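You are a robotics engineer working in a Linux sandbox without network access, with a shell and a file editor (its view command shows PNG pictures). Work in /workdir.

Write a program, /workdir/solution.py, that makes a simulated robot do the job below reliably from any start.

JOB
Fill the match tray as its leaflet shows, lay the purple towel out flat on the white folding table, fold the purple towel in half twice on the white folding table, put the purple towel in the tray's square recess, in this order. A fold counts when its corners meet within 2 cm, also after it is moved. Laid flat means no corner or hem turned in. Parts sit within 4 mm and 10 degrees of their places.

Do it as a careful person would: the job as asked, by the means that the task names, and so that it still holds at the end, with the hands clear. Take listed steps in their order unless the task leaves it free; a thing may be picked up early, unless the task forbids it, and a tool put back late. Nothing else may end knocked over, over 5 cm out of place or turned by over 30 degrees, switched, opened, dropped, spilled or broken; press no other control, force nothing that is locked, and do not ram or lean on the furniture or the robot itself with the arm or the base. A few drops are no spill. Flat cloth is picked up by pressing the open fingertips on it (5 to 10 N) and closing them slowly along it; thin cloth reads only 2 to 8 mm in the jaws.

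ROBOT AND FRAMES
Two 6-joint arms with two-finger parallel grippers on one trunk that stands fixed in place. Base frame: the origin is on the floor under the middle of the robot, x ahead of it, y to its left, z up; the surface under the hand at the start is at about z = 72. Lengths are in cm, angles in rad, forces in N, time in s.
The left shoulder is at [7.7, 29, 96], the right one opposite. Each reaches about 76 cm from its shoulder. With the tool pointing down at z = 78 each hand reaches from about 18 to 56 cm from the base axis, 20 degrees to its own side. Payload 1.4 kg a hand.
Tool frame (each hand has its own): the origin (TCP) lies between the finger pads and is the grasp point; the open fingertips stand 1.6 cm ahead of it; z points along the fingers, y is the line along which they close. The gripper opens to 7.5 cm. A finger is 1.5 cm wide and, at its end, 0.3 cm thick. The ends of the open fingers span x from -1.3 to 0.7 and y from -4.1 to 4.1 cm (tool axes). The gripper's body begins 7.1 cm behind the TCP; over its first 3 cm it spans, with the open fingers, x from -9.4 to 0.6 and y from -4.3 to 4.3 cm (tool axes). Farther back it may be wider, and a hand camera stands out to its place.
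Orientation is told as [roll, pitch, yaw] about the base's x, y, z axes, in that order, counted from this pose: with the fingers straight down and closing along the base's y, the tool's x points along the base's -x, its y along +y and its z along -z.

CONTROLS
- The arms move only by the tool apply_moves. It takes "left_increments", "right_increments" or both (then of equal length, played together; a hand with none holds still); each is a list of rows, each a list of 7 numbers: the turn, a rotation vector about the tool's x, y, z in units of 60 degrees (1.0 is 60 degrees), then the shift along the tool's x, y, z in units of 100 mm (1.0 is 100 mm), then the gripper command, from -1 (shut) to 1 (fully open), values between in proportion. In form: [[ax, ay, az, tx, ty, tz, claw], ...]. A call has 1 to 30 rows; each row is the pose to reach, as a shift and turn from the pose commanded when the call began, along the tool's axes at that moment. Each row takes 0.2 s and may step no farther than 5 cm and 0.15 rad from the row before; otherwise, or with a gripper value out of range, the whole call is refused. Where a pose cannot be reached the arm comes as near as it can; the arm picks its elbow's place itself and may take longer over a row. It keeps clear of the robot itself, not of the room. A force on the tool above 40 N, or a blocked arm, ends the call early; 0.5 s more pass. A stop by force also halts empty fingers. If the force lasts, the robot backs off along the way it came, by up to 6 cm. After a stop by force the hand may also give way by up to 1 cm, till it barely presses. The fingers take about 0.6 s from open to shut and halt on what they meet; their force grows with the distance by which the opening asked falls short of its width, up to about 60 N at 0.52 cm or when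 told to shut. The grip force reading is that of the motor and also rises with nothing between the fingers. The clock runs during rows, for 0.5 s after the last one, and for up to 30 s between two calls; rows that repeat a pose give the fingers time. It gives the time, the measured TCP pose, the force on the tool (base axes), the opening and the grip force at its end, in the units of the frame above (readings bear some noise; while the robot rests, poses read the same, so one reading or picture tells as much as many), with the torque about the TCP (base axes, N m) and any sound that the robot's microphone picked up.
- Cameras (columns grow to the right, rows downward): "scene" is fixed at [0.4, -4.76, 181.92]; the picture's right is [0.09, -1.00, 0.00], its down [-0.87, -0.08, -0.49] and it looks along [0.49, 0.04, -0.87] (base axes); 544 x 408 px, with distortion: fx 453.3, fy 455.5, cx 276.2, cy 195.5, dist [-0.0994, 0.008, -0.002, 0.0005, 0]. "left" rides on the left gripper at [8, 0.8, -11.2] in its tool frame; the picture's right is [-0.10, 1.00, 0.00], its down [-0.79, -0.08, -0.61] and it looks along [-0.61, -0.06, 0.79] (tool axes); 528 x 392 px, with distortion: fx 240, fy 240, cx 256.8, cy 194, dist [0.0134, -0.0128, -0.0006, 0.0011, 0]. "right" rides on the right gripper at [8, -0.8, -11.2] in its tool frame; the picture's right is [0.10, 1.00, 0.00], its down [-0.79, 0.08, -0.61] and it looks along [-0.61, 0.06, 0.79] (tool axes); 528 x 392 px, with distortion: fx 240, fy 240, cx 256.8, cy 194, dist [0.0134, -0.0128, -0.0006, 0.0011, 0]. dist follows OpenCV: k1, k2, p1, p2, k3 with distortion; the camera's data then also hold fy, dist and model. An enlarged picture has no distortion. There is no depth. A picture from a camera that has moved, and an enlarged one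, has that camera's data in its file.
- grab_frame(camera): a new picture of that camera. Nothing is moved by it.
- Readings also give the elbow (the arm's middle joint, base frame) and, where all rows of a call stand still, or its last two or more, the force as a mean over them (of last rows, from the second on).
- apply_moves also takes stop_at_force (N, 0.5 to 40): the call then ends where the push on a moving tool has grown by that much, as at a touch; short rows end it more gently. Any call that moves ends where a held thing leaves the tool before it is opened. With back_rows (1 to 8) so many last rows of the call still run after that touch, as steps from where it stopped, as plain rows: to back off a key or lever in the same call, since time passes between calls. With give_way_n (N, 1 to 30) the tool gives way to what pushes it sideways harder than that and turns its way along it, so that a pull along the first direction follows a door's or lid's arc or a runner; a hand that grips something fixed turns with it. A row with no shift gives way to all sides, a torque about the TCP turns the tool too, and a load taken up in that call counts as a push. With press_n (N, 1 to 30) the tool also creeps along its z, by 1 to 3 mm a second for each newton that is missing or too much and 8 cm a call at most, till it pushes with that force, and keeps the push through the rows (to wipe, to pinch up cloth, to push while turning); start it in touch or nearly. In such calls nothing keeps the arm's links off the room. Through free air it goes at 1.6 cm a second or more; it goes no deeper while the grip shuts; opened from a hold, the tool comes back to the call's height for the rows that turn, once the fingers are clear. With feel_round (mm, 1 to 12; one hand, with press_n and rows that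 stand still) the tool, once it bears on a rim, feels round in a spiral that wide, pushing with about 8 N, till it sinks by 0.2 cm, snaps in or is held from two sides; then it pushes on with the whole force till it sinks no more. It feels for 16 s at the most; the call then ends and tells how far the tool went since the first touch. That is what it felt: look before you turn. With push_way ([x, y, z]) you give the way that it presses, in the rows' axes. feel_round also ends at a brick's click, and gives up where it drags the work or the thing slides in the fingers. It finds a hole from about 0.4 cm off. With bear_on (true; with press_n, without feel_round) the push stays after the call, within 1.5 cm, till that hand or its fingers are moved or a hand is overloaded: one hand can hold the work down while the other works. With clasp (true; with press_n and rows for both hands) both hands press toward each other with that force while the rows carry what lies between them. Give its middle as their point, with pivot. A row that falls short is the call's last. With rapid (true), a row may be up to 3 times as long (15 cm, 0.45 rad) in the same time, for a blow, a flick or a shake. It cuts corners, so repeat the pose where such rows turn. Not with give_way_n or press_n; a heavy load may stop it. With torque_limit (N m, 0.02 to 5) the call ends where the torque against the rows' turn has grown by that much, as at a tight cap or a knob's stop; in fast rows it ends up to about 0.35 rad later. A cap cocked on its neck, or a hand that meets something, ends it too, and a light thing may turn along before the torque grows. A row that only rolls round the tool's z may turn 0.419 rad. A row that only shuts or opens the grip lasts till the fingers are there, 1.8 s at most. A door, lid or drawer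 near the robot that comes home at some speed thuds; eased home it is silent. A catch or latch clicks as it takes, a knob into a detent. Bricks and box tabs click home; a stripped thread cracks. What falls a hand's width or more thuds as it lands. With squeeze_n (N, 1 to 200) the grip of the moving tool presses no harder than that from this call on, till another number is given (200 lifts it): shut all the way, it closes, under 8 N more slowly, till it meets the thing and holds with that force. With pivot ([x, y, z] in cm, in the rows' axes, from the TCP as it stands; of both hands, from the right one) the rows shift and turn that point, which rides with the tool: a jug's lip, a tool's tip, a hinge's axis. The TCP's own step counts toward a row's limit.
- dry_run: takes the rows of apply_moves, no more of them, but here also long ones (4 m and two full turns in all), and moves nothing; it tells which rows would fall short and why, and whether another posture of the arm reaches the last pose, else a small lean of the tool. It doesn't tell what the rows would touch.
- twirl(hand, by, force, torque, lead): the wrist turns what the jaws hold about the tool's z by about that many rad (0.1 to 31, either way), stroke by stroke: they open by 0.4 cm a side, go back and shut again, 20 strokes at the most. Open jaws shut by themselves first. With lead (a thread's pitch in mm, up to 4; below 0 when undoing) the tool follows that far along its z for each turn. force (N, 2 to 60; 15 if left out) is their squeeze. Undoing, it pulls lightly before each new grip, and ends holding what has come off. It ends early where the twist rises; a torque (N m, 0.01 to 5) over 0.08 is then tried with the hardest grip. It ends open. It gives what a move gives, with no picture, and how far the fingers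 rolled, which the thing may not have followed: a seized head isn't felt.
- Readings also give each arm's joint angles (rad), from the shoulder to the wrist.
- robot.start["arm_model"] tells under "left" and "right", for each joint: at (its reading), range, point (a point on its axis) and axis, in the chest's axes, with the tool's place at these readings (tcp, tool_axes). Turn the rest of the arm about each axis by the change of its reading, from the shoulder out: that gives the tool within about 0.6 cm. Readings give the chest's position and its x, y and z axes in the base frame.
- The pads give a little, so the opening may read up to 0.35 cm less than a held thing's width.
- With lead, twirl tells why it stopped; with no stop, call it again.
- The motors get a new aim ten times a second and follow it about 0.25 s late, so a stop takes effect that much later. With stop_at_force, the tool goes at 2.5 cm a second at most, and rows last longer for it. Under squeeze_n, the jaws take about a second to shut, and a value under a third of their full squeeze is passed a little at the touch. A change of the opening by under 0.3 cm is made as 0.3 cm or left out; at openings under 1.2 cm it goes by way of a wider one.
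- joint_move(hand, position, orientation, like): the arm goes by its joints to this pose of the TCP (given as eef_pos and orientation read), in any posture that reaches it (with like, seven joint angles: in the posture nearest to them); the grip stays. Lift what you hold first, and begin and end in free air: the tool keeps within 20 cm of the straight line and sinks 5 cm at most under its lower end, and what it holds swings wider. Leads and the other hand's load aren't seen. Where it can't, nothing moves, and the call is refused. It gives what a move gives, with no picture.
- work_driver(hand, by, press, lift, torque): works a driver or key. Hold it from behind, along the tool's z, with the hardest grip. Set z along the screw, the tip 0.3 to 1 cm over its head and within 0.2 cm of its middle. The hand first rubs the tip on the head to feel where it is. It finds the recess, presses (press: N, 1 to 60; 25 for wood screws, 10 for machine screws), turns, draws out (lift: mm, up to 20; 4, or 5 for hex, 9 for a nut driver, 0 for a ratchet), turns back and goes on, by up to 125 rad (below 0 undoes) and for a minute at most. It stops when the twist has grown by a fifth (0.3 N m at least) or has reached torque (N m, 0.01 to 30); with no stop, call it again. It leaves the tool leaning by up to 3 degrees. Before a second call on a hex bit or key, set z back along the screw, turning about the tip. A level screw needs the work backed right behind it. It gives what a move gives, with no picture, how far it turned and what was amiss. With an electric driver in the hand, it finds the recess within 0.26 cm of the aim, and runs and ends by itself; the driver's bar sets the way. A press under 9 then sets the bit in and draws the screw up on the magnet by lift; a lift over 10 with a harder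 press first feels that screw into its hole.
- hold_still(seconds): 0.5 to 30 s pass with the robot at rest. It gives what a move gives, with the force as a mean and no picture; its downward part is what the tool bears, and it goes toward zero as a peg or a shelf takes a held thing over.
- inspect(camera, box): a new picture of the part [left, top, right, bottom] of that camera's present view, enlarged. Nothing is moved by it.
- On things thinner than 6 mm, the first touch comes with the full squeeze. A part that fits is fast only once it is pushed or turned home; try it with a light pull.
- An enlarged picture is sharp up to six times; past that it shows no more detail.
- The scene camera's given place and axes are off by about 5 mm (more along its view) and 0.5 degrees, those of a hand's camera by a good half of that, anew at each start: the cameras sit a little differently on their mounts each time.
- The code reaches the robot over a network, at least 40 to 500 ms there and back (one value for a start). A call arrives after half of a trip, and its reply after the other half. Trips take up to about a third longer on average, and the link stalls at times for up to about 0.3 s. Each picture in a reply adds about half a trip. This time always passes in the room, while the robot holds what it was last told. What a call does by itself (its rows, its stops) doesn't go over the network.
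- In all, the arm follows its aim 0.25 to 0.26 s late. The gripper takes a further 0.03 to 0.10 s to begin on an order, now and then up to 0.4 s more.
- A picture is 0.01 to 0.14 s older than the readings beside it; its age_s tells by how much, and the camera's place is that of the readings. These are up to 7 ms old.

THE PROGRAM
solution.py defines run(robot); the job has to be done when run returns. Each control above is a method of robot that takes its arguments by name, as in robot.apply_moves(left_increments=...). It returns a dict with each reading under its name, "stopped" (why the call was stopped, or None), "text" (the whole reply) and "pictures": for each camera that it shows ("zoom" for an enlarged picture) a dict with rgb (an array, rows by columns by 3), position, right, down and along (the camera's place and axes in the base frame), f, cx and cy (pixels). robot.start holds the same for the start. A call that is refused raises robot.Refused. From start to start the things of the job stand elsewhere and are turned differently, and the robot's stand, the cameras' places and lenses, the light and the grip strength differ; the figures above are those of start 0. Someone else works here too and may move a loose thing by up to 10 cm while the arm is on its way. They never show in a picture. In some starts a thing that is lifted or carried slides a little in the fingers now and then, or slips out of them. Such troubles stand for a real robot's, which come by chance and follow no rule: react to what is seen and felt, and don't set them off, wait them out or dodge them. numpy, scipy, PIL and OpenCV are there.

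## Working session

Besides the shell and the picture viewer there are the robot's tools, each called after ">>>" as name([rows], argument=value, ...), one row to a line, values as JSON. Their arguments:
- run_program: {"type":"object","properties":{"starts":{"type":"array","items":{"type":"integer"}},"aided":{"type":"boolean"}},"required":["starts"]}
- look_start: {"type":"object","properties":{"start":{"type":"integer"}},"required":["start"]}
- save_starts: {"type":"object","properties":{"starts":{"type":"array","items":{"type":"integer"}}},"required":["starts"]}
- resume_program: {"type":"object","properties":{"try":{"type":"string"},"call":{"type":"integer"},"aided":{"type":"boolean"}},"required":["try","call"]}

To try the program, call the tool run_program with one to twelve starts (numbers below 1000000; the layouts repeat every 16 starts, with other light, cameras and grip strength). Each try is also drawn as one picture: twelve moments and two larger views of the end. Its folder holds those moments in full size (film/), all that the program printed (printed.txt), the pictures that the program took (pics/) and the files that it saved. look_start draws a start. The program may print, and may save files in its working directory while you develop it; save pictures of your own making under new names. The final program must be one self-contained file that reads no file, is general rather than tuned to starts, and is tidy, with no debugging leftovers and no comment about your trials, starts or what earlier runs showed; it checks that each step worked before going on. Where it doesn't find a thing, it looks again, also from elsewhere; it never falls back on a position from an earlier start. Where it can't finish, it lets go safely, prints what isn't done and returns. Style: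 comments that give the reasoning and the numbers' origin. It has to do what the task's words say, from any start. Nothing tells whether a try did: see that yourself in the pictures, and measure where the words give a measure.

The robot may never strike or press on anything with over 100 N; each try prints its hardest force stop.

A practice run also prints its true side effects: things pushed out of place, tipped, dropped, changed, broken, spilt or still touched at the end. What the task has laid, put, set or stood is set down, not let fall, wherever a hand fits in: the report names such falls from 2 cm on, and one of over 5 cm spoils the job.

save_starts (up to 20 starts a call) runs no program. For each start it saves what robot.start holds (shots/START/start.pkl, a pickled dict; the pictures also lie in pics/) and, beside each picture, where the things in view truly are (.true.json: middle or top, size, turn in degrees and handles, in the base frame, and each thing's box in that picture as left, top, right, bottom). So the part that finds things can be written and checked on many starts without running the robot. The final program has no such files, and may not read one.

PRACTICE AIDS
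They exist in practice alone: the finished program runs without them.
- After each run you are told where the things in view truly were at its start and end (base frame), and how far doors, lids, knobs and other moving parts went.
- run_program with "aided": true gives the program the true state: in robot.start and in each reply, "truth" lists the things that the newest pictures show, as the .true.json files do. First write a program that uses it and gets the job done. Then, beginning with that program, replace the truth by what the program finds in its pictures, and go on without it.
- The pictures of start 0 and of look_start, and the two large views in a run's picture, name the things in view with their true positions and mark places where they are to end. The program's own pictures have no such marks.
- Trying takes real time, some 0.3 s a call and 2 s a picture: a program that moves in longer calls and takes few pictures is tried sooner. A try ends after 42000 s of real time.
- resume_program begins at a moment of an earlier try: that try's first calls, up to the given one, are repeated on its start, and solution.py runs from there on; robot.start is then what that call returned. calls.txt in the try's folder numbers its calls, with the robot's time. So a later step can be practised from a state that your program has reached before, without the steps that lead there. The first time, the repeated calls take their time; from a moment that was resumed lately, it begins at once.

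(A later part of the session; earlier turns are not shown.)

```bash
cd /workdir && cat src/80_towel.py
```

```text
# ------------------------------------------------------------------------------------------ the towel's three steps

HANG = 25.5     # fingertips this high over the table hold the towel by two corners just clear of it
# In the second fold the inner layer takes the shorter way, and ends pi * LAYER, 1.7 cm, past the outer one. The first
# fold makes up for most of that: its upper hem lies 0.8 cm short by itself, and is set this far toward the end that stays.
SHEAR = 0.6
MEET = 1.85     # corners have to meet within 2 cm, and pictures tell their distance to about 2 mm
ROUNDS = 24     # looks at the towel, each followed by one step; six or seven do, and each mishap adds two to six
ASIDE = 5.0     # a pinch leaves a crease that would curl a corner for good, so hems are pinched this far from their ends


class Figure:
    """The towel lying as an oblong, with the axes ahead and left that are nearest to the robot's own."""

    def __init__(self, corners):
        self.middle = corners.mean(0)
        edges = np.roll(corners, -1, 0) - corners
        self.ahead = max((unit(k * (edges[i] - edges[i + 2])) for i in (0, 1) for k in (1, -1)), key=lambda way: way[0])
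        self.left = np.cross(UP, self.ahead)
        self.corners = {(i, j): corners[(corners @ (i * self.ahead + j * self.left)).argmax()]
                        for i in (1, -1) for j in (1, -1)}
        self.depths = [norm(self.corners[1, j] - self.corners[-1, j]) for j in (1, -1)]
        self.widths = [norm(self.corners[i, 1] - self.corners[i, -1]) for i in (1, -1)]

    @staticmethod
    def upright(middle, half, yaw):
        return Figure(square_about(middle, half, yaw)[[0, 2, 3, 1]])

    def hem(self, i, j, aside=ASIDE, edges=2):
        """The grasp on the far (i = 1) or near (-1) hem, beside its left (j = 1) or right (-1) corner."""
        return Grasp(self.corners[i, j], [i * self.ahead, j * self.left][:edges], 1, aside)

    def side(self, j, layers):
        """The grasp in the middle of a stack's left or right side."""
        return Grasp(self.corners[-1, j], [j * self.left, -self.ahead], layers, np.mean(self.depths) / 2)

    def shows(self, folds):
        """Whether its size is that of the towel after so many folds. A hem that is turned in takes 2 cm or more."""
        return all(TOWEL / 2 - 2.1 < min(sizes) and max(sizes) < TOWEL / 2 + 1.9 if halved else
                   TOWEL - 1.8 < min(sizes) and TOWEL - 1.4 < np.mean(sizes) and max(sizes) < TOWEL + 2
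                   for sizes, halved in ((self.depths, folds > 0), (self.widths, folds > 1)))


class Towel:
    """The work on the towel. folds tells how far it has got: None, 0 (laid flat), 1 or 2."""

    def __init__(self, table):
        self.table, self.rig = table, table.rig
        self.hands = dict(zip(self.rig.arms.values(), (1, -1)))     # each arm's own side
        self.middle, self.folds, self.tried = table.tray.point(10, 30, TABLE), None, []
        area = table.tray.point(0, 44, TABLE)
        views = list(itertools.islice(table.views_of(area, 42), 1))
        self.rig.park(*self.hands, clear=square_about(area, 16))
        self.chart, self.bare = bare_table(self.rig.look(), *views, towel_too=True)
        self.site = self.find_site()

    def room(self, points):
        """How far the bare table reaches around these points."""
        return sample(self.bare, self.chart.pixels(points))

    def find_site(self):
        """The place for the flat towel: on bare table, clear of the shelf, each corner in easy reach of its arm."""
        def cost(site):
            points = square_about(at(site, TABLE), TOWEL / 2, site[2], 9)
            reach = max(norm(points[i, :2] - SHOULDER[side][:2]) for i, side in ((80, 'left'), (72, 'right')))
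            # The towel lands up to 2.5 cm off, and on its right a finger has to come down beside it later.
            free = self.room(points).reshape(9, 9)
            return (3 * max(0, 2.5 - free.min()) + 1.5 * max(0, 4.5 - free[:5, 0].min()) + 0.3 * max(0, reach - 54)
                    + 2 * max(0, reach - 61) + max(0, 26.5 - points[:, 0].min()) + 3 * abs(site[2])
                    + max(0, self.table.first_tray.local(points)[:, 0].max() + 5 - LEAFLET))

        x, y, yaw = min(itertools.product(range(36, 48), range(-10, 36), np.arange(-40, 41, 8) * DEG), key=cost)
        return Figure.upright(np.array([x, y, TABLE]), TOWEL / 2, yaw)

    def see(self):
        """The towel's figure, if it lies as an oblong, and the holds for spreading it.

        The hands' cameras help out where the scene camera shows neither a whole oblong nor a good hold.
        """
        table, rig, holds = self.table, self.rig, []
        rig.park(*self.hands, clear=square_about(self.middle, 16))
        found = towel_middle(rig.look())
        for arm in self.hands:
            found = found or search_with_hand(rig, arm, towel_middle)
        if not found:
            raise Trouble('the towel was not found')
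        self.middle = found[0]
        for view in itertools.chain([rig.look(None, square_about(self.middle, 17), 2.0)], table.views_of(self.middle, 42, 25)):
            view.hidden = table.covered(view, table.parts)
            outline = Outline([view], self.middle, 28, 2 ** (self.folds or 0))
            corners = outline.oblong()
            holds += self.holds_for(outline)
            if corners is not None and outline.seen.mean() > 0.93:
                return Figure(corners), holds
            if self.folds is None and outline.seen.all() and outline.area < 580 and max(holds, default=[0])[0] > 0.5:
                break
        return None, holds

    # ---- laying it flat

    def holds_for(self, outline):
        """Pairs of grasps by which the towel may open out, and single ones, as (promise, a tie-break, grasps).

        Best are two neighbouring corners, a hem's length apart; then a corner and the other end of what shows of its
        hem. Either leaves the two trailing corners free for the next round. A heap can also be towed by one corner,
        which draws it out and into reach, but would spoil a towel that is mostly open. What has been tried promises less.
        """
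        tips, count, options = outline.tips(), len(outline.points), []
        towing = 0.03 + ramp(outline.area, 430, 300)

        def beside(i, sense):
            """The grasp on the hem that leaves a tip forward (1) or backward (-1), if enough of that hem shows."""
            corner, run = tips[i][1], outline.hem(i, sense)
            along = unit(at(outline.points[(i + sense * min(run, 80)) % count], TABLE) - corner)
            # A short hem has to leave room for both hands.
            aside = np.interp(run, (140, 200), (3, ASIDE))
            return run >= 55 and Grasp(corner, [sense * np.cross(along, UP), -along], 1, aside)

        corners = {i: Grasp(place, sides) for i, (_, place, sides) in tips.items()}
        for i, (likeness, corner, _) in tips.items():
            options.append((0.1 * towing * likeness, [corners[i]]))
            for j in tips:
                between = tips[j][1] - corner
                if not 12 < norm(between) < TOWEL + 1.5:
                    continue
                # Neighbouring corners have the cloth to one side of them; a hold across the middle leaves it doubled.
                promise = (math.sqrt((likeness + 0.05) * (tips[j][0] + 0.05)) * (0.4 + ramp(norm(between), 20, 24.5))
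                           * ramp(cross(unit(between), outline.middle - corner), 0, 5) ** 2)
                for first, second in itertools.product((beside(i, 1), corners[i]), (beside(j, -1), corners[j])):
                    if first and second and promise > 0.02:
                        options.append((promise * (1 - 0.15 * (first.diagonal + second.diagonal)), [first, second]))
            for sense in 1, -1:
                run = outline.hem(i, sense)
                if run >= 100:
                    first = beside(i, sense)
                    spot = at(outline.points[(i + sense * min(run - 15, round(10 * (TOWEL - ASIDE)))) % count], TABLE)
                    options += [(likeness * run / 380, [first, Grasp(spot, first.sides[:1])]),
                                (towing * likeness * run / 450, [first])]

        def handy(hold):
            """An edge that runs ahead makes one arm reach across the other, above all if it is the towel's left one."""
            spots = [grasp.spot for grasp in hold]
            loss = 0.75 if np.mean(spots, 0)[1] > outline.middle[1] else 0.25
            return (1 - loss * ramp(abs(unit(spots[0] - spots[-1])[0]), 0.8, 0.92)) * 0.85 ** sum(
                norm(spot - old) < 4 for spot in spots for old in self.tried)

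        return [(promise * handy(hold), id(hold), hold) for promise, hold in options]

    def plan_spread(self, hold):
        """How the hands can take the towel by these grasps and lay it on the site, never turning it over; or None.

        Returns (cost, their first axes, their last axes, the grasps, the grasps at the end, the way of the laying).
        """
        site, options = self.site, []
        for arms, i in itertools.product(itertools.permutations(self.hands, len(hold)), (1, -1)):
            starts = {arm: hold[arms.index(arm)] for arm in self.hands if arm in arms}
            left, right = (list(starts.values())[k].point for k in (0, -1))
            ends = {arm: site.hem(i, self.hands[arm], start.aside, len(start.sides)) for arm, start in starts.items()}
            way, plan, extra = i * site.ahead, None, 0.0
            if len(hold) == 1:
                goal = ends[arms[0]].point
                pull = unit(goal - left)
                plan = norm(goal - left) > 10 and transfer(self.table, starts, ends, self.towing, 40, 60)
                # A tow back across the heap would only roll it over; and what trails should end on the site.
                extra = 4 * pull @ hold[0].inward + norm(goal - 14 * pull - site.middle) / 3
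            elif i * cross(left - right, self.middle - right) > 0:
                # Cloth on the robot's side of the hands is laid down outward, the hands ending at the far edge.
                # They stay as far apart as they are. One that holds a plain hem takes all of the shortfall.
                loose = [arm for arm, grasp in starts.items() if len(grasp.sides) == 1] or list(starts)
                shortfall = np.subtract(*(math.dist(*(grasp.spot for grasp in each.values())) for each in (ends, starts)))
                for arm in loose:
                    ends[arm] = ends[arm].shifted(-shortfall / len(loose) * self.hands[arm] * site.left)
                plan = transfer(self.table, starts, ends, functools.partial(self.raising, way), 40, 70)
            if plan:
                options.append((plan[0] + extra, *plan[1:], starts, ends, way))
        return min(options, key=lambda option: option[0], default=None)

    @staticmethod
    def towing(starts, ends):
        """The curve that drags the heap over the table by one corner; sideways at first, to get round the ball rest."""
        return lambda t: {arm: (start + (ends[arm][0] - start) * [t ** 1.6, t, t] + min(3.0, 30 * t, 30 - 30 * t) * UP,
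                                blend(R, ends[arm][1], t)) for arm, (start, R) in starts.items()}

    @staticmethod
    def raising(way, starts, ends):
        """The curve from the pinches up to where the towel hangs, ready to be laid down along way to the ends."""
        (middle, across), (goal, onward) = (
            (np.mean(points, 0), (points[0] - points[-1]) * [1, 1, 0])
            for points in ([point for point, _ in stops.values()] for stops in (starts, ends)))
        # The laying is 31 cm long, so that it drags the towel's trailing edge straight; the shelf may cut it short.
        goal = goal - min(31.0, (goal[0] - 20.5) / max(way[0], 0.1)) * way
        turn = wrap(heading(onward) - heading(across))

        def curve(t):
            centre = at(middle + t * t * (goal - middle), middle[2] + (TABLE + HANG - middle[2]) * t * (2 - t))
            return {arm: (centre + sign * (0.5 - 0.02 * t) * rot([0, 0, t * t * turn]) @ across,
                          blend(starts[arm][1], ends[arm][1], t)) for arm, sign in zip(starts, (1, -1))}

        return curve

    def spread(self, holds):
        """One round of laying flat, by the most promising hold that the arms can take."""
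        rig = self.rig
        plan = next(filter(None, (self.plan_spread(hold) for *_, hold in sorted(holds, reverse=True))), None)
        if plan is None:
            raise Trouble('no place on the towel could be reached')
        _, first, last, starts, ends, way = plan
        before, self.tried = self.tried, self.tried + 4 * [grasp.spot for grasp in starts.values()]
        pinch(rig, starts, first)
        stops = {arm: ends[arm].held(R) for arm, R in last.items()}
        route = self.towing if len(starts) == 1 else functools.partial(self.raising, way)
        curve = route({arm: (tip_of(arm), arm.pose[1]) for arm in starts}, stops)
        follow(rig, curve, 4, 0.0, 0.08)
        self.tried = []
        follow(rig, curve, 18, 0.08)
        if len(starts) == 2:
            self.lay(curve(1.0), stops)
            self.tried = before[-4:] + [tip_of(arm) for arm in ends]
        self.middle = self.site.middle
        release(rig, {arm: end.shifted(tip_of(arm) - stops[arm][0]) for arm, end in ends.items()}, last)

    def lay(self, aloft, stops):
        """Pulls the hanging towel taut, and lays it down, dragging it after the hands to their stops."""
        top, goal = (np.mean([point for point, _ in each.values()], 0) for each in (aloft, stops))

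        def hands(centre, span):
            return {arm: (centre + self.hands[arm] * span / 2 * self.site.left, R) for arm, (_, R) in stops.items()}

        span = asked = math.dist(*map(tip_of, stops))
        # The arms are springs: once the cloth is taut they lag, and 8 mm of that is a pull of 2 to 4 N.
        while asked - span < 0.8 and asked < TOWEL + 2:
            asked += 1.3
            follow(self.rig, lambda t: hands(top, span + t * (asked - span)), 3)
            span = math.dist(*map(tip_of, stops))
        # The trailing edge first brushes the table, which flips a curled corner back before it can be caught under.
        follow(self.rig, lambda t: hands(at(top + min(1.0, t / 0.9) * (goal - top),
                                            TABLE + np.interp(t, (0, 0.3, 0.86, 1), (HANG, HANG - 5, 1.3, 0.5))), span), 26)

    # ---- folding it

    @staticmethod
    def arch(starts, ends):
        """The curve of a fold. It rises at 55 degrees: any steeper, it would pull the half that stays after it."""
        height = min(HANG - 4, 0.45 * max(norm(ends[arm][0] - start) for arm, (start, _) in starts.items()))
        return lambda t: {arm: (start + t * (ends[arm][0] - start) + height * math.sin(math.pi * t) * UP,
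                                blend(R, ends[arm][1], t)) for arm, (start, R) in starts.items()}

    def fold(self, figure):
        """Folds the far half onto the near one with both hands, or then the right half onto the left one with one hand.

        The pinched spot goes to its mirror image. Returns False if the arms can't do that where the towel lies.
        """
        rig, ahead, left = self.rig, figure.ahead, figure.left
        if self.folds == 0:
            if self.room(figure.corners[-1, -1] + TOWEL / 4 * ahead) < min(1.2, self.room(self.site.corners[-1, -1]) - 2):
                return False    # the second fold's outer finger would come down on something
            starts, targets = ({arm: figure.hem(i, j) for arm, j in self.hands.items()} for i in (1, -1))
            # Cloth doesn't shear, so the upper layer can only be set aside by turning it about the crease's middle.
            # A hem that is let go unrolls 2.5 mm past the mirror image.
            across, aims = ahead, {arm: (0.25 + j * SHEAR * (1 - 2 * ASIDE / TOWEL)) * ahead
                                   + SHEAR * (1 - 2 * BITE[1] / TOWEL) * left for arm, j in self.hands.items()}
        else:
            arm = rig.arms['left']
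            starts, targets = {arm: figure.side(-1, 2)}, {arm: figure.side(1, 2)}
            # The upper half is laid a little too far, as it falls 4 mm short by itself and slides back on its way to the tray.
            across, aims = left, {arm: 0.9 * left + 0.4 * ahead}
        lift = (2 ** self.folds * LAYER + 0.15) * UP
        plan = transfer(self.table, starts, {arm: target.shifted(lift) for arm, target in targets.items()}, self.arch,
                        30, 9, mirrored=True)
        if not plan:
            return False
        _, first, last = plan
        bites = pinch(rig, starts, first)
        held = {arm: (tip_of(arm), arm.pose[1]) for arm in starts}

        def ends():
            result = {}
            for arm, target in targets.items():
                p, R = target.pose(last[arm], target.shut)
                spot = target.point + bites[arm] - 2 * (bites[arm] @ across) * across + aims[arm]
                result[arm] = target.shifted(at(spot - p - R @ target.finger(last[arm], target.shut), 0.0) + lift)
            return result

        def curve():
            return self.arch(held, {arm: end.held(last[arm]) for arm, end in ends().items()})

        follow(rig, curve(), 4, 0.0, 0.1)
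        follow(rig, curve(), 16, 0.1, 0.8)
        targets = {arm: target.found_by(rig, arm) or target for arm, target in targets.items()}
        follow(rig, curve(), 7, 0.8, 0.98)
        trim(rig, {arm: (*end.pose(last[arm], end.shut), 0.0) for arm, end in ends().items()})
        release(rig, ends(), last)
        self.folds += 1
        return True

    def unfold(self, figure, folds, stowed=False):
        """Takes the last of so many folds back, and returns whether the arms could.

        The upper half is turned over its crease; from the recess it is drawn out as far onto the site as an arm reaches.
        """
        rig, ahead, left, site = self.rig, figure.ahead, figure.left, self.site
        past = TOWEL / 2 + 0.5      # a little more than the half's length pulls the crease out
        if folds == 1:
            choices = [{arm: (Grasp(figure.corners[-1, j], [-ahead, j * left], 2, ASIDE, peel=True),
                              figure.hem(1, j).shifted(past * ahead)) for arm, j in self.hands.items()}]
        else:
            goals = ([(site.corners[-1, 1] - short * site.left, [site.left, -site.ahead]) for short in (0, 5, 10, 15)]
                     if stowed else [(figure.corners[-1, -1] - past * left, [-left, -ahead])])
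            choices = [{arm: (Grasp(figure.corners[-1, 1], [left, -ahead], 4, aside, peel=True), Grasp(*goal, 2, aside))}
                       for goal in goals for aside in (TOWEL / 4, TOWEL / 4 + 3) for arm in self.hands]
        for choice in choices:
            starts, ends = ({arm: pair[k] for arm, pair in choice.items()} for k in (0, 1))
            plan = transfer(self.table, starts, ends, self.arch, 30, 50 if stowed else 30, mirrored=not stowed)
            if plan:
                _, first, last = plan
                pinch(rig, starts, first)
                curve = self.arch({arm: (tip_of(arm), arm.pose[1]) for arm in starts},
                                  {arm: end.held(last[arm]) for arm, end in ends.items()})
                follow(rig, curve, 4, 0.0, 0.08)
                follow(rig, curve, 36 if stowed else 22, 0.08)
                release(rig, ends, last)
                self.folds, self.middle = folds - 1, site.middle
                return True
        return False

    def corners_meet(self, figure):
        """Whether the folded towel's corners lie together, at its near left corner and after one fold also at its right."""
        for j in (1, -1)[:3 - self.folds]:
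            corner, diagonal = figure.corners[-1, j], unit(j * figure.left - figure.ahead)
            self.rig.park(*self.hands, clear=square_about(figure.middle, 16))
            views = itertools.chain([self.rig.look(None, [corner], 6.5)], self.table.views_of(corner, 27, 6.5))
            apart = next(filter(None, (corner_spread(view, corner, diagonal, 2 ** self.folds) for view in views)), math.inf)
            print(f'{2 ** self.folds} corners of the towel lie within {apart:.1f} cm.')
            if apart >= MEET:
                return False
        return True

    # ---- putting it in the tray

    @staticmethod
    def sledging(arm, start, end, scooped, first, last):
        """The curve that draws the packet along behind its raised crease, from the fingertips' pose scooped.

        Hanging free, its layers would swing apart; lying flat, the lowest would drag behind. With the crease 8.5 cm up
        a third of it trails. Over the recess the crease comes down steeply, so that the corners stay where they are.
        """
        (origin, R0), (goal, R1) = scooped, end.held(last)
        high = at(goal + 2 * end.inward, TABLE + 8.5)
        length = norm(high - origin)
        knots = np.array([origin, origin - length / 4 * start.inward, high + length / 2 * end.inward, high])

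        def curve(t):
            if t > 0.8:
                down = (t - 0.8) / 0.2
                return {arm: (high + (goal - high) * [down ** 2, down ** 2, down], R1)}
            t /= 0.8
            place = np.array([(1 - t) ** 3, 3 * t * (1 - t) ** 2, 3 * t * t * (1 - t), t ** 3]) @ knots
            gone = norm((place - origin)[:2])
            R = blend(blend(R0, start.held(first)[1], ramp(gone, 2, 10)), R1, ramp(t, 0.25, 0.75))
            return {arm: (at(place, np.interp(gone, (0, 6), (origin[2], high[2]))), R)}

        return curve

    def plan_stow(self, arm, figure):
        """The grasps and the hand's axes at both ends of the packet's way, as (start, end, first, last).

        The hand takes the last crease 3.5 cm from the hems, which keeps the layers from rolling over each other there.
        Its tilt, and the packet's place and turn in the recess, are chosen so that it passes between shelf and balls.
        """
        table, tray, yaw = self.table, self.table.tray, heading(figure.ahead)
        start = Grasp(figure.corners[-1, -1], [-figure.left, -figure.ahead], 4, 3.5)
        for tilt, shift, skew in sorted(itertools.product(range(-4, 37, 4), np.arange(-3, 5) * 0.5, range(-8, 13, 4)),
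                                        key=lambda choice: norm(np.subtract(choice, (2, 0, 0)) / (8, 1, 6))):
            turn = rot([0, 0, tray.yaw + skew * DEG - yaw])
            # The crease is let go 9 mm up, with the packet a little left of the middle: it unrolls to the right.
            end = Grasp(tray.point(RECESS_U + shift, 0.8, TRAY_FLOOR + 0.9) + turn @ (start.point - figure.middle),
                        [turn @ side for side in start.sides], 4, start.aside)
            first, last = attitude(yaw, tilt * DEG), attitude(tray.yaw + skew * DEG, tilt * DEG)
            (p, R, _), (place, axes) = start.scooping(first, 2.2, 1.1), end.pose(last, end.shut)
            poses = [(p, R, 1.1), start.scooping(first, -1.2, 4.0), (place, axes, 3.0)]
            poses += [(place - 3 * end.inward + lift * UP, axes, 3.0) for lift in (1, HOVER)]
            if (all(arm.slack(p, R) > 0.02 and table.clearance(p + gripper_points(arm, gap) @ R.T, None, False) > 0.5
                    for p, R, gap in poses)
                    and passable(table, self.sledging(arm, start, end, (p + R @ pad(R), R), first, last))):
                return start, end, first, last
        raise Trouble('the recess is out of reach')

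    def stow(self, figure):
        """Takes the packet by its last crease, where no layer can slip out, and lays it in the recess."""
        table, rig, arm = self.table, self.rig, self.rig.arms['right']
        pose = table.lookout(arm, table.tray.point(0, 0), 34)
        if pose:
            rig.go(arm, *pose, OPEN)
            table.update_tray(arm)
        start, end, first, last = self.plan_stow(arm, figure)
        scoop(rig, arm, start, first)
        curve = self.sledging(arm, start, end, (tip_of(arm), arm.pose[1]), first, last)
        for rows, *part in (8, 0.0, 0.12), (30, 0.12, 0.8), (14, 0.8, 1.0):
            follow(rig, curve, rows, *part)
        unscoop(rig, arm, end)
        self.middle = table.tray.point(RECESS_U, 0, TRAY_FLOOR)

    def see_packet(self):
        """The packet's figure in a hand's picture of the recess, or None, and whether it lies inside that recess."""
        for view in self.table.views_of(self.middle, 30, 13):
            outline = Outline([self.table.measure_tray(view) or view], self.middle, 16, 4)
            if outline.area > 100 and outline.seen.mean() > 0.9:
                inside = self.table.tray.local(np.c_[outline.points, np.zeros(len(outline.points))])[:, :2] - (RECESS_U, 0)
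                box = cv2.boxPoints(cv2.minAreaRect(outline.points.astype(np.float32)))
                figure = Figure(np.c_[box, np.full(4, TRAY_FLOOR)])
                if max(figure.depths + figure.widths) < TOWEL / 2 + 3.5:
                    return figure, (abs(inside) < np.add(RECESS_HALF, 0.3)).all()
                break
        return None, False

    def put_down(self):
        """After a mishap: whatever the shut jaws may still hold is laid down across the site, and let go."""
        rig, site = self.rig, self.site
        arms = [arm for arm in self.hands if arm.opening == 0]
        if not arms:
            return
        tips = {arm: tip_of(arm) for arm in arms}
        middle = np.mean(list(tips.values()), 0)
        if middle[2] > TABLE + 7:
            side = math.copysign(1, (middle - site.middle) @ site.ahead)
            for past, z in (5, middle[2]), (-8, TABLE + 2):
                place = at(site.middle + past * side * site.ahead, z)
                rig.move(in_step({arm: (*tip_pose(arm, at(tips[arm] - middle + place, place[2]), arm.pose[1]), 0.0)
                                  for arm in arms}, 2.0), touching=True)
        else:
            rig.move(in_step({arm: (*tip_pose(arm, at(tips[arm], min(tips[arm][2], TABLE + 3)), arm.pose[1]), 0.0)
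                              for arm in arms}, 1.0), touching=True)
        # A rolled hand rises as it opens, or its lower finger would push on the table.
        for rises in {arm: 2.3 * abs(arm.pose[1][2, 1]) for arm in arms}, dict.fromkeys(arms, HOVER):
            rig.move(in_step({arm: (arm.pose[0] + rises[arm] * UP, arm.pose[1], 4.5) for arm in arms}, 0.8), touching=True)

    def step(self, rounds_left):
        """Looks, and does the next step that the towel's shape allows; returns whether it now lies in the recess as asked.

        A fold whose corners are apart is taken back. Any other wrong shape is laid flat anew.
        """
        figure, holds = self.see()
        self.folds = next((folds for folds in (self.folds or 0, 0) if figure and figure.shows(folds)), None)
        if self.folds and not self.corners_meet(figure):
            went_on = self.unfold(figure, self.folds)
        elif self.folds == 2:
            self.stow(figure)
            packet, inside = self.see_packet()
            if inside and self.corners_meet(packet):
                return True
            if inside and rounds_left < 4:
                raise Trouble('the corners came apart in the recess')
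            self.folds = None
            if packet:
                self.unfold(packet, 2, stowed=True)
            return False
        elif self.folds is not None:
            went_on = self.fold(figure)
        else:
            # A doubled towel would be pinched by both layers, and stay doubled.
            went_on = figure and figure.shows(1) and self.unfold(figure, 1)
        if not went_on:
            self.folds = None
            self.spread(holds)
        return False

    def work(self):
        for rounds_left in reversed(range(ROUNDS)):
            try:
                if self.step(rounds_left):
                    return
            except (Mishap, self.rig.robot.Refused):
                self.put_down()
        raise Trouble('the towel would not ' + ('lie flat' if self.folds is None else 'stay folded'))
```

```bash
cd /workdir && cat src/10_base.py src/20_rig.py
```

```text
"""Fill the match tray, lay the towel flat, fold it twice and put it in the tray's recess.

Lengths are in cm and angles in rad, in the base frame. The program first calibrates both arms and all three
cameras on the empty tray. After that it finds every thing afresh before it touches it, and looks at the result
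of every step.
"""
import copy
import functools
import heapq
import itertools
import math

import cv2
import numpy as np
from scipy.ndimage import gaussian_filter, gaussian_filter1d, median_filter, minimum_filter1d
from scipy.optimize import least_squares
from scipy.spatial.distance import cdist
from scipy.spatial.transform import Rotation

TABLE = 72.0                        # height of the table top, as the task gives it
UP = np.array([0.0, 0.0, 1.0])
DOWN = np.diag([-1.0, 1.0, -1.0])   # the tool's axes with the fingers straight down
SIDES = ('left', 'right')
DEG = math.pi / 180


class Trouble(Exception):
    """A step did not work out; the text says which."""


# ---------------------------------------------------------------------------------------------------- geometry

def norm(v):
    return float(np.linalg.norm(v))


def unit(v):
    return np.asarray(v, float) / max(norm(v), 1e-9)


def wrap(angle, period=2 * math.pi):
    return (angle + period / 2) % period - period / 2


def rot(vector):
    return cv2.Rodrigues(np.array(vector, float))[0]


def rotvec(matrix):
    return Rotation.from_matrix(matrix).as_rotvec()


def at(point, z):
    """The point moved to the height z."""
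    return np.array([point[0], point[1], z], float)


def heading(v):
    return math.atan2(v[1], v[0])


def toward(angle):
    return np.array([math.cos(angle), math.sin(angle), 0.0])


def attitude(yaw, tilt=0.0):
    """Tool axes with the jaws level, the fingers leaning by tilt from straight down toward the heading yaw."""
    return rot([0, 0, yaw]) @ rot([0, -tilt, 0]) @ DOWN


def hand_yaw(R):
    return heading(R[:, 1]) - math.pi / 2


# -------------------------------------------------------------------------------------------------- kinematics
# The lengths and ranges are those of robot.start["arm_model"], put into closed form: turret, shoulder, elbow,
# wrist pitch, wrist swing and roll. The TCP lies HAND_OFFSET beside the roll axis.

SHOULDER = {'left': np.array([6.0, 30.0, 96.0]), 'right': np.array([6.0, -30.0, 96.0])}
TURRET, UPPER, FORE, FORE_BEND, WRIST, HAND, HAND_OFFSET = 2.0, 26.4, 25.23, 0.2403, 7.4, 16.63, 4.4
LIMITS = np.array([[-2.5, 2.5], [-1.535, 2.059], [0.035, 3.054], [-1.535, 1.535], [-1.535, 1.535], [-2.059, 2.059]])


def solve(side, p, R):
    """The joint angles for a tool pose, and how far the arm is stretched (1 is straight)."""
    x, z = R[:, 0], R[:, 2]
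    w = p - HAND_OFFSET * x - HAND * z - SHOULDER[side]
    turret = math.atan2(w[1], w[0])
    c, s = math.cos(turret), math.sin(turret)
    pitch = math.atan2(z[0] * c + z[1] * s, z[2]) % (2 * math.pi)
    swing = math.asin(max(-1.0, min(1.0, z[1] * c - z[0] * s)))
    r = w[0] * c + w[1] * s - TURRET - WRIST * math.sin(pitch)
    h = w[2] - WRIST * math.cos(pitch)
    d = math.hypot(r, h)
    bend = math.acos(max(-1.0, min(1.0, (d * d - UPPER ** 2 - FORE ** 2) / (2 * UPPER * FORE))))
    shoulder = math.atan2(r, h) - math.atan2(FORE * math.sin(bend), UPPER + FORE * math.cos(bend))
    elbow = bend + FORE_BEND
    axis = np.array([c * math.cos(pitch), s * math.cos(pitch), -math.sin(pitch)])
    roll = math.atan2(-(axis @ R[:, 1]), axis @ x)
    return np.array([turret, shoulder, elbow, wrap(pitch - shoulder - elbow), swing, roll]), d / (UPPER + FORE)


def skeleton(side, q):
    """Shoulder, elbow, wrist, the root of the hand and the TCP as points, and the tool's axes."""
    out = toward(q[0])
    points = [SHOULDER[side] + TURRET * out]
    for length, angle in (UPPER, q[1]), (FORE, q[1] + q[2] - FORE_BEND), (WRIST, q[1] + q[2] + q[3]):
        points.append(points[-1] + length * (out * math.sin(angle) + UP * math.cos(angle)))
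    R = rot([0, 0, q[0]]) @ rot([0, q[1] + q[2] + q[3], 0]) @ rot([-q[4], 0, 0]) @ rot([0, 0, q[5]])
    return np.array(points + [points[-1] + HAND * R[:, 2] + HAND_OFFSET * R[:, 0]]), R


def forward(side, q):
    points, R = skeleton(side, q)
    return points[-1], R


def ease(t):
    return 0.3 * t + 0.7 * t * t * (3 - 2 * t)


def glide(start, end, step=3.0, rows=1):
    """Rows (place, axes, opening) along the straight line between two such poses, eased at both ends.

    step is the mean travel in a row of 0.2 s; the ease makes the fastest row 1.35 times as long.
    """
    turn = rotvec(start[1].T @ end[1])
    n = max(rows, math.ceil(norm(end[0] - start[0]) / step), math.ceil(norm(turn) / min(0.095, step / 15)))
    return [(start[0] + t * (end[0] - start[0]), start[1] @ rot(t * turn), start[2] + t * (end[2] - start[2]))
            for t in ease(np.arange(1, n + 1) / n)]


# ---------------------------------------------------------------------------------------------------- pictures

def table_white(rgb):
    """The colour of the white table in a picture, which is the largest bright grey thing in it."""
    pixels = rgb.reshape(-1, 3).astype(np.float32)
    low, high = pixels.min(1), pixels.max(1)
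    return np.median(pixels[(low >= np.percentile(low, 80)) & (high - low < 0.3 * high)], 0)


def sample(image, pixels, outside=0.0):
    """The image's values at pixel positions of any shape."""
    flat = np.asarray(pixels, np.float32).reshape(-1, 2)
    count = len(flat)
    grid = np.resize(flat, (count // 1000 + 1, 1000, 2))    # remap takes no more than 32767 columns
    values = cv2.remap(image, grid[..., 0], grid[..., 1], cv2.INTER_LINEAR, borderValue=(outside,) * 3)
    return values.reshape((-1,) + image.shape[2:])[:count].reshape(np.shape(pixels)[:-1] + image.shape[2:])


def ramp(values, low, high):
    return np.clip((values - low) / (high - low), 0, 1)


class View:
    """A picture, scaled so that the table is white (1, 1, 1), with the place c and the axes R of its camera."""

    def __init__(self, picture, white):
        self.rgb = picture['rgb'].astype(np.float32) / white
        self.size = np.array(self.rgb.shape[1::-1])
        self.c = np.array(picture['position'], float)
        u, _, v = np.linalg.svd(np.array([picture['right'], picture['down'], picture['along']], float).T)
        self.R = u @ v
        self.f = float(picture['f'])
        self.K = np.array([[self.f, 0, picture['cx']], [0, picture.get('fy', self.f), picture['cy']], [0, 0, 1.0]])
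        self.dist = np.array(picture.get('dist', np.zeros(5)), float)
        self.smooth = cv2.GaussianBlur(self.rgb, (0, 0), 0.7)
        self.hsv = cv2.cvtColor(self.smooth, cv2.COLOR_RGB2HSV)
        self.hidden = np.zeros(self.rgb.shape[:2], np.uint8)    # where the robot itself is in the way

    def moved(self, change):
        """The same picture, its camera turned by change[:3] and shifted by change[3:]."""
        other = copy.copy(self)
        other.R, other.c = rot(change[:3]) @ self.R, self.c + change[3:6]
        return other

    def project(self, points):
        q = (np.asarray(points, float) - self.c) @ self.R
        depth = np.maximum(q[..., 2], 0.5)
        x, y = q[..., 0] / depth, q[..., 1] / depth
        if self.dist.any():
            k1, k2, p1, p2, k3 = self.dist
            r2 = np.minimum(x * x + y * y, 2.2)     # outside the picture the lens polynomial folds back
            g = 1 + r2 * (k1 + r2 * (k2 + r2 * k3))
            x, y = x * g + 2 * p1 * x * y + p2 * (r2 + 2 * x * x), y * g + p1 * (r2 + 2 * y * y) + 2 * p2 * x * y
        return np.stack([self.K[0, 0] * x + self.K[0, 2], self.K[1, 1] * y + self.K[1, 2]], -1)

    def rays(self, pixels):
        pixels = np.asarray(pixels, float)
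        flat = cv2.undistortPoints(pixels.reshape(-1, 1, 2).copy(), self.K, self.dist)[:, 0]
        rays = np.c_[flat, np.ones(len(flat))] @ self.R.T
        return (rays / np.linalg.norm(rays, axis=1, keepdims=True)).reshape(pixels.shape[:-1] + (3,))

    def on_plane(self, pixels, z):
        rays = self.rays(pixels)
        return self.c + rays * ((z - self.c[2]) / np.minimum(rays[..., 2], -1e-3))[..., None]

    def shows(self, pixels, margin=3):
        return ((pixels >= margin) & (pixels <= self.size - 1 - margin)).all(-1)

    def scale(self, point):
        """Pixels per cm at a point."""
        return self.f / max((np.asarray(point) - self.c) @ self.R[:, 2], 1.0)

    def tint(self, hue, spread, saturation, value=0.15):
        """0 to 1 for each pixel: its hue is within spread of hue (degrees), and it is that vivid and bright."""
        h, s, v = cv2.split(self.hsv)
        return (ramp(abs(wrap(h - hue, 360)), spread + 2, spread - 2) * ramp(s, saturation - 0.06, saturation + 0.06)
                * ramp(v, value - 0.04, value + 0.04)).astype(np.float32)


class Chart:
    """A square grid on a level plane, to look at pictures from straight above. Rows go along x, columns along y."""

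    def __init__(self, low, high, cell):
        self.low, self.cell = np.array(low[:2], float), cell
        axes = [np.arange(low[i], high[i], cell) for i in (0, 1)]
        self.xy = np.stack(np.meshgrid(*axes, indexing='ij'), -1)

    def draw(self, view, image, z, outside=0.0):
        return sample(image, view.project(np.dstack([self.xy, np.full(self.xy.shape[:2], z)])), outside)

    def pixels(self, points):
        return ((np.asarray(points)[..., :2] - self.low) / self.cell)[..., ::-1]

    def places(self, pixels):
        return np.asarray(pixels, float)[..., ::-1] * self.cell + self.low


# ------------------------------------------------------------------------------------------------------ the rig

OPEN = 7.5
# Friction holds a joint until its command leads the reading by this much, going down and going up
# (measured with small steps of each joint; the values are kept up to date as the arm moves).
DEAD_BAND = np.array([[-4.5, -16.0, -9.0, -9.0, -9.0, -6.0], [4.5, 11.5, 7.0, 8.0, 9.0, 6.0]]) / 1000
STIFFNESS = np.array([60.0, 61.0, 60.0, 19.0, 19.0, 19.0])     # N m per rad of lead, from pressing on the table
# Against its readings each arm's mount is pitched up, and its joints sag by as much. The readings are true at one
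# pose, with the fingers down and this far from the shoulder. All three were measured with pictures and touches.
MOUNT, SAG, TRUE_AT = rot([0, -1.4 * DEG, 0]), np.array([0, 1.25, 0.4, -0.4, 0, 0]) * DEG, np.array([34.0, 0.0, -2.0])
# The outline of an open finger in the tool's axes, measured on enlarged side views of the gripper:
# z, the least and the greatest x, and the thickness there.
FINGER = np.array([[1.6, -0.45, 0.65, 0.3], [-1.0, -2.9, 0.7, 0.8], [-3.0, -4.8, 0.75, 1.5], [-4.2, -6.3, 0.8, 1.9],
                   [-5.3, -9.5, 0.8, 2.2], [-6.3, -9.5, 0.8, 2.3]])
TIP = FINGER[0, 0]


def finger_corners(opening, sign):
    return np.array([[x, sign * (opening / 2 + y), z] for z, x0, x1, thick in FINGER for x in (x0, x1)
                     for y in (0, thick)])


def pad(R):
    """The point, in the tool's axes, where the shut fingertips meet the table."""
    return np.array([0.1 + 0.55 * np.clip(-R[2, 0] / 0.15, -1, 1), 0.0, TIP])


class Arm:
    """One arm. Its poses are true ones: the readings plus the joint offsets and the shift found by calibration."""

    def __init__(self, side, start):
        self.side = side
        self.trim(SAG, 0.0)
        self.band = DEAD_BAND.copy()
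        self.opening = OPEN
        self.take(start)
        self.picture = start['pictures'][side]
        self.white = table_white(self.picture['rgb'])
        view = View(self.picture, self.white)
        p, R = self.command = forward(side, self.read)
        self.eye, self.eye_axes = self.given_eye = (view.c - p) @ R, R.T @ view.R
        self.command_known = False

    def take(self, reply):
        """Keeps a reply's readings. The tool's pose has more digits than the joint angles, so they come from it."""
        R = Rotation.from_euler('xyz', reply[self.side + '_orientation']).as_matrix() @ DOWN
        self.read = solve(self.side, np.array(reply[self.side + '_eef_pos'], float), R)[0]
        self.gap = float(reply[self.side + '_finger_gap'])
        self.force = np.array(reply.get(self.side + '_mean force', reply[self.side + '_ft_force']), float)

    def trim(self, offset, error):
        """Sets the joints' offsets, and the shift that leaves only this error where the readings are true."""
        home = SHOULDER[self.side] + TRUE_AT
        self.offset = offset
        self.shift = home + error - MOUNT @ forward(self.side, solve(self.side, home, DOWN)[0] + offset)[0]

    def skeleton(self, read):
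        points, R = skeleton(self.side, read + self.offset)
        return points @ MOUNT.T + self.shift, MOUNT @ R

    def pose_at(self, read):
        points, R = self.skeleton(read)
        return points[-1], R

    def joints(self, p, R):
        """What the joints read at a true pose, and how far the arm is stretched there."""
        q, stretch = solve(self.side, (p - self.shift) @ MOUNT, MOUNT.T @ R)
        return q - self.offset, stretch

    @property
    def pose(self):
        return (*self.pose_at(self.read), self.opening)

    def slack(self, p, R):
        """How far (rad) a pose is from the nearest joint limit or from the straight arm; below 0 it is out of reach."""
        q, stretch = self.joints(p, R)
        return min((q - LIMITS[:, 0]).min(), (LIMITS[:, 1] - q).min(), (0.995 - stretch) * 8)

    def eased(self, p, R):
        """The axes R, with the fingers leaning outward as much more as the wrist's range and the arm's length need."""
        for _ in range(25):
            q, stretch = self.joints(p, R)
            excess = max((q[3] - LIMITS[3, 1] + 0.03) / 3, (stretch - 0.993) * 2)
            if excess < 3e-4:
                break
            R = rot(min(excess, 0.1) * toward(q[0] - math.pi / 2)) @ R
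        return R

    def pushing(self, p, R, force):
        """The pose to ask for so that the tool, stopped at (p, R), pushes with this force. The joints are springs."""
        q = self.joints(p, R)[0]
        levers = np.array([self.pose_at(q + 1e-4 * joint)[0] - self.pose_at(q)[0] for joint in np.eye(6)]) / 1e-2
        return self.pose_at(q + levers @ force / STIFFNESS)

    def path(self, *stops, step=3.0, rows=1):
        """Rows from the present pose through the stops, each (place, axes) or (place, axes, opening)."""
        result = [self.pose]
        for stop in stops:
            result += glide(result[-1], (np.asarray(stop[0], float), *stop[1:], result[-1][2])[:3], step, rows)
        return result[1:]

    def swing(self, p, R, opening=None, start=None):
        """Rows to a pose with all joints turning evenly, for long ways through free air."""
        start = start or self.pose
        q0, q1 = (self.joints(place, self.eased(place, axes))[0] for place, axes in (start[:2], (p, R)))
        coarse = [self.pose_at(q0 + t * (q1 - q0)) for t in np.linspace(0, 1, 7)]
        n = math.ceil(sum(max(norm(b[0] - a[0]) / 3.4, norm(rotvec(a[1].T @ b[1])) / 0.1)
                          for a, b in zip(coarse, coarse[1:]))) + 1
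        poses = [self.pose_at(q0 + ease(t) * (q1 - q0)) for t in np.arange(1, n + 1) / n]
        floor = min(start[0][2], p[2])
        return [(at(place, max(place[2], floor)), axes, start[2] if opening is None else opening) for place, axes in poses]

    def commands(self, rows):
        """The poses to command for these rows: each joint leads by its dead band in the way that it turns."""
        low, high = self.band
        lead = np.clip(solve(self.side, *self.command)[0] - self.read, low, high)
        before, result = self.read, []
        for p, R, opening in rows:
            q = self.joints(p, self.eased(p, R))[0]
            lead = np.clip(lead + (q - before) / 0.003 * (high - low), low, high)
            result.append((*forward(self.side, np.clip(q + lead, *(0.995 * LIMITS.T))), opening))
            before = q
        return result

    def learn(self, before):
        """After a free move, what a joint still lags behind its command is the edge of its dead band."""
        lead = solve(self.side, *self.command)[0] - self.read
        for j, moved in enumerate(self.read - before):
            edge = int(moved > 0)
            if 0.003 < abs(moved) < 0.12 and abs(lead[j] - self.band[edge, j]) < 0.008:
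                self.band[edge, j] += 0.35 * (lead[j] - self.band[edge, j])

    def camera(self, p, R, view=None):
        """A view (by default a blank one) with its camera where it is when the tool has this pose."""
        view = copy.copy(view or View(self.picture, self.white))
        view.c, view.R = p + R @ self.eye, R @ self.eye_axes
        return view

    def finger_mask(self, view, grow=0.15):
        """Where the fingers and the gripper's body cover a picture of this hand, with a margin of grow cm."""
        mask = np.zeros(view.rgb.shape[:2], np.uint8)
        local = self.camera(np.zeros(3), np.eye(3), view)
        body = np.array(list(itertools.product((-9.5, 0.9), (-6.5, 6.5), (-6.0, -9.0))))
        pieces = [finger_corners(self.gap, sign)[i:i + 8] for sign in (-1, 1) for i in range(0, 20, 4)]
        for corners in pieces + [body]:
            cv2.fillConvexPoly(mask, cv2.convexHull(np.round(local.project(corners)).astype(np.int32)), 1)
        size = 2 * round(grow * local.scale(np.zeros(3))) + 1
        return cv2.dilate(mask, np.ones((size, size), np.uint8))


class Rig:
    """The robot: two arms and three cameras."""

    def __init__(self, robot):
        self.robot = robot
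        self.arms = {side: Arm(side, robot.start) for side in SIDES}
        picture = robot.start['pictures']['scene']
        self.white = table_white(picture['rgb'])
        self.scene = View(picture, self.white)

    def take(self, reply):
        for arm in self.arms.values():
            arm.take(reply)
        return reply

    def move(self, paths, touching=False, **options):
        """Plays the rows of one or both arms, {arm: rows}. Returns why it stopped early, or None."""
        count = max(len(rows) for rows in paths.values())
        tracks = {arm: [(*arm.command, arm.opening)] + arm.commands(rows + rows[-1:] * (count - len(rows)))
                  for arm, rows in paths.items()}
        i = 1
        while i < len(next(iter(tracks.values()))):
            # The lead can make a row longer than the 5 cm and 0.15 rad allowed; such rows are halved.
            if any(norm(t[i][0] - t[i - 1][0]) > 4.9 or norm(rotvec(t[i][1].T @ t[i - 1][1])) > 0.135
                   for t in tracks.values()):
                for track in tracks.values():
                    track.insert(i, halfway(track[i - 1], track[i]))
            else:
                i += 1
        before = {arm: arm.read for arm in paths}
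        done = 1
        while done < i:
            # A call ends after 30 rows, or at 1.4 rad from its start, where turn vectors begin to overstate a step.
            end = done + 1
            while end < min(i, done + 30) and all(norm(rotvec(t[done - 1][1].T @ t[end][1])) < 1.4
                                                  for t in tracks.values()):
                end += 1
            stopped = self.play({arm: track[done:end] for arm, track in tracks.items()}, touching, options)
            if stopped:
                return stopped
            done = end
        if not touching:
            for arm in paths:
                arm.learn(before[arm])
        return None

    def play(self, tracks, touching, options):
        for arm, track in tracks.items():
            p0, R0 = arm.command
            options = {**options, arm.side + '_increments': [
                [*map(float, rotvec(R0.T @ R) / (60 * DEG)), *map(float, (p - p0) @ R0 / 10),
                 float(np.clip(2 * opening / OPEN - 1, -1, 1))] for p, R, opening in track]}
        stopped = self.take(self.robot.apply_moves(**options))['stopped']
        for arm, track in tracks.items():
            arm.command, arm.opening = track[-1][:2], track[-1][2]
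            if not touching and abs(solve(arm.side, *arm.command)[0] - arm.read).max() > 0.08:
                stopped = stopped or 'fell short'
        for arm in tracks:
            if stopped:
                # The robot has changed the commanded pose by itself; it lies near the reading.
                arm.command, arm.command_known = forward(arm.side, arm.read + arm.band.mean(0)), False
        return stopped

    def renew(self, arm):
        """Makes the commanded pose known exactly, by commanding the present one outright. For free air only."""
        if not arm.command_known:
            p, R = forward(arm.side, arm.read)
            angles = Rotation.from_matrix(R @ DOWN).as_euler('xyz')
            try:
                self.take(self.robot.joint_move(hand=arm.side, position=p.tolist(), orientation=angles.tolist()))
            except self.robot.Refused:
                return
            arm.command, arm.command_known = (p, R), True

    def settle(self, arm, p, R, within=0.15, tries=2):
        """Trims the last millimetres that friction has left."""
        for _ in range(tries):
            now = arm.pose
            if norm(now[0] - p) < within and norm(rotvec(now[1].T @ R)) < 0.02:
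                break
            self.move({arm: arm.path((p, R), step=0.6, rows=2)})

    def look(self, arm=None, around=None, margin=0.0):
        """A new picture of a hand's camera, or of the scene camera; enlarged around some points if they are given."""
        name = arm.side if arm else 'scene'
        whole = arm.camera(*arm.pose[:2]) if arm else self.scene
        box = None
        if around is not None:
            pixels = np.clip(whole.project(np.reshape(around, (-1, 3))), 0, whole.size)
            grow = margin * whole.scale(np.reshape(around, (-1, 3)).mean(0))
            # Enlarging adds detail up to six times; the box gets the picture's own shape and stays inside it.
            half = max(((np.ptp(pixels, axis=0) / 2 + grow) / whole.size).max(), 0.5 / 6) * whole.size
            if half[0] < 0.42 * whole.size[0]:
                middle = np.clip((pixels.min(0) + pixels.max(0)) / 2, half, whole.size - half)
                box = [int(round(value)) for value in (*(middle - half), *(middle + half))]
        if box:
            picture = self.robot.inspect(camera=name, box=box)['pictures']['zoom']
        else:
            picture = self.robot.grab_frame(camera=name)['pictures'][name]
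        view = View(picture, arm.white if arm else self.white)
        if arm:
            # An arm may still be settling when its move has ended, so the picture's own reading counts.
            R = view.R @ arm.given_eye[1].T
            arm.read = solve(arm.side, view.c - R @ arm.given_eye[0], R)[0]
            whole = arm.camera(*arm.pose[:2], view)
        view.c, view.R = whole.c, whole.R
        view.hidden = arm.finger_mask(view) if arm else self.arms_mask(view)
        return view

    def arms_mask(self, view, postures=None):
        """Where the arms cover a scene picture, drawn as rows of balls that hold links, motors and hand cameras."""
        mask = np.zeros(view.rgb.shape[:2], np.uint8)
        for arm, read in (postures or {arm: arm.read for arm in self.arms.values()}).items():
            points, R = arm.skeleton(read)
            tcp = points[-1]
            links = [(points[0] - 10 * UP, points[0], 4.5), (points[0], points[1], 5.0), (points[1], points[2], 6.0),
                     (points[2], points[3], 6.0), (points[3], tcp + R @ [-4.4, 0, -8], 4.0),
                     (tcp + R @ [-4.4, 0, -5], tcp + R @ [-4.4, 0, -8], 7.0), (tcp + R @ [0, 4, 1], tcp + R @ [0, -4, 1], 1.5),
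                     (tcp + R @ [-4.4, 0, -12.5], tcp + R @ [8.8, 0, -12.1], 2.0)]
            for a, b, radius in links:
                beads = np.linspace(a, b, 2 + int(2 * norm(b - a) / radius))
                for bead, pixel in zip(beads, np.clip(view.project(beads), -9000, 9000).astype(int).tolist()):
                    if unit(bead - view.c) @ view.R[:, 2] > 0.4:
                        cv2.circle(mask, pixel, int(min(radius * view.scale(bead), 2000)) + 1, 1, -1)
        return mask

    def park(self, *arms, clear=None):
        """Swings arms out to their own sides; given points, to where they hide the least of the ground between them."""
        paths = {}
        for arm in arms:
            yaws = np.array([70, 40, 5, 120] if clear is not None else [70]) * DEG * (1 if arm.side == 'left' else -1)
            poses = [(at(SHOULDER[arm.side] + 26 * toward(yaw), 97.0), attitude(yaw, 10 * DEG)) for yaw in yaws]
            if clear is not None:
                ground = np.zeros(self.scene.rgb.shape[:2], np.uint8)
                cv2.fillConvexPoly(ground, cv2.convexHull(self.scene.project(clear).astype(np.int32)), 1)
                poses.sort(key=lambda pose: round(
                    20 * (ground & self.arms_mask(self.scene, {arm: arm.joints(*pose)[0]})).sum()
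                    / max(ground.sum(), 1)))
            if norm(poses[0][0] - arm.pose[0]) > 2:
                paths[arm] = self.over(arm, *poses[0])
        if paths:
            self.move(in_turns(paths)[1])

    def over(self, arm, p, R, opening=None, height=85.0):
        """Rows that rise to a height above everything on the table, swing across and come straight down to a pose."""
        def aloft(place, axes):
            stops = [place + max(0.0, height - place[2]) * way_up(axes)]
            if stops[0][0] < 32 and stops[0][2] < 92:
                stops.append(np.array([32, *stops[0][1:]]))     # the hand turns only where it can't meet the shelf
            return stops

        start, p = arm.pose, np.asarray(p, float)
        if norm((p - start[0])[:2]) < 3 and norm(rotvec(R.T @ start[1])) < 0.2:
            return arm.path((p, R, start[2] if opening is None else opening))
        rows = arm.path(*[(stop, start[1]) for stop in aloft(*start[:2]) if norm(stop - start[0]) > 1])
        *down, top = [p] + [stop for stop in aloft(p, R) if norm(stop - p) > 0.5]
        rows += arm.swing(top, R, opening, rows[-1] if rows else None)
        for stop in reversed(down):
            rows += glide(rows[-1], (stop, R, rows[-1][2]), 2.5, 2)
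        return rows

    def go(self, arm, p, R, opening=None, height=85.0):
        """Takes one arm to a pose by way of free air, after parking the other one."""
        self.park(*(other for other in self.arms.values() if other is not arm))
        self.renew(arm)
        return self.move({arm: self.over(arm, p, R, opening, height)})

    def grip(self, openings, rows=1, **options):
        """Moves only the fingers, {arm: opening}."""
        return self.play({arm: [(*arm.command, opening)] * rows for arm, opening in openings.items()}, True, options)


def way_up(R):
    """The step for each cm of rise: straight up, but out from under the shelf if the fingers lean toward the robot."""
    return np.array([max(0.0, R[0, 2] / R[2, 2]), 0.0, 1.0])


def halfway(a, b):
    return (a[0] + b[0]) / 2, a[1] @ rot(rotvec(a[1].T @ b[1]) / 2), b[2]
```

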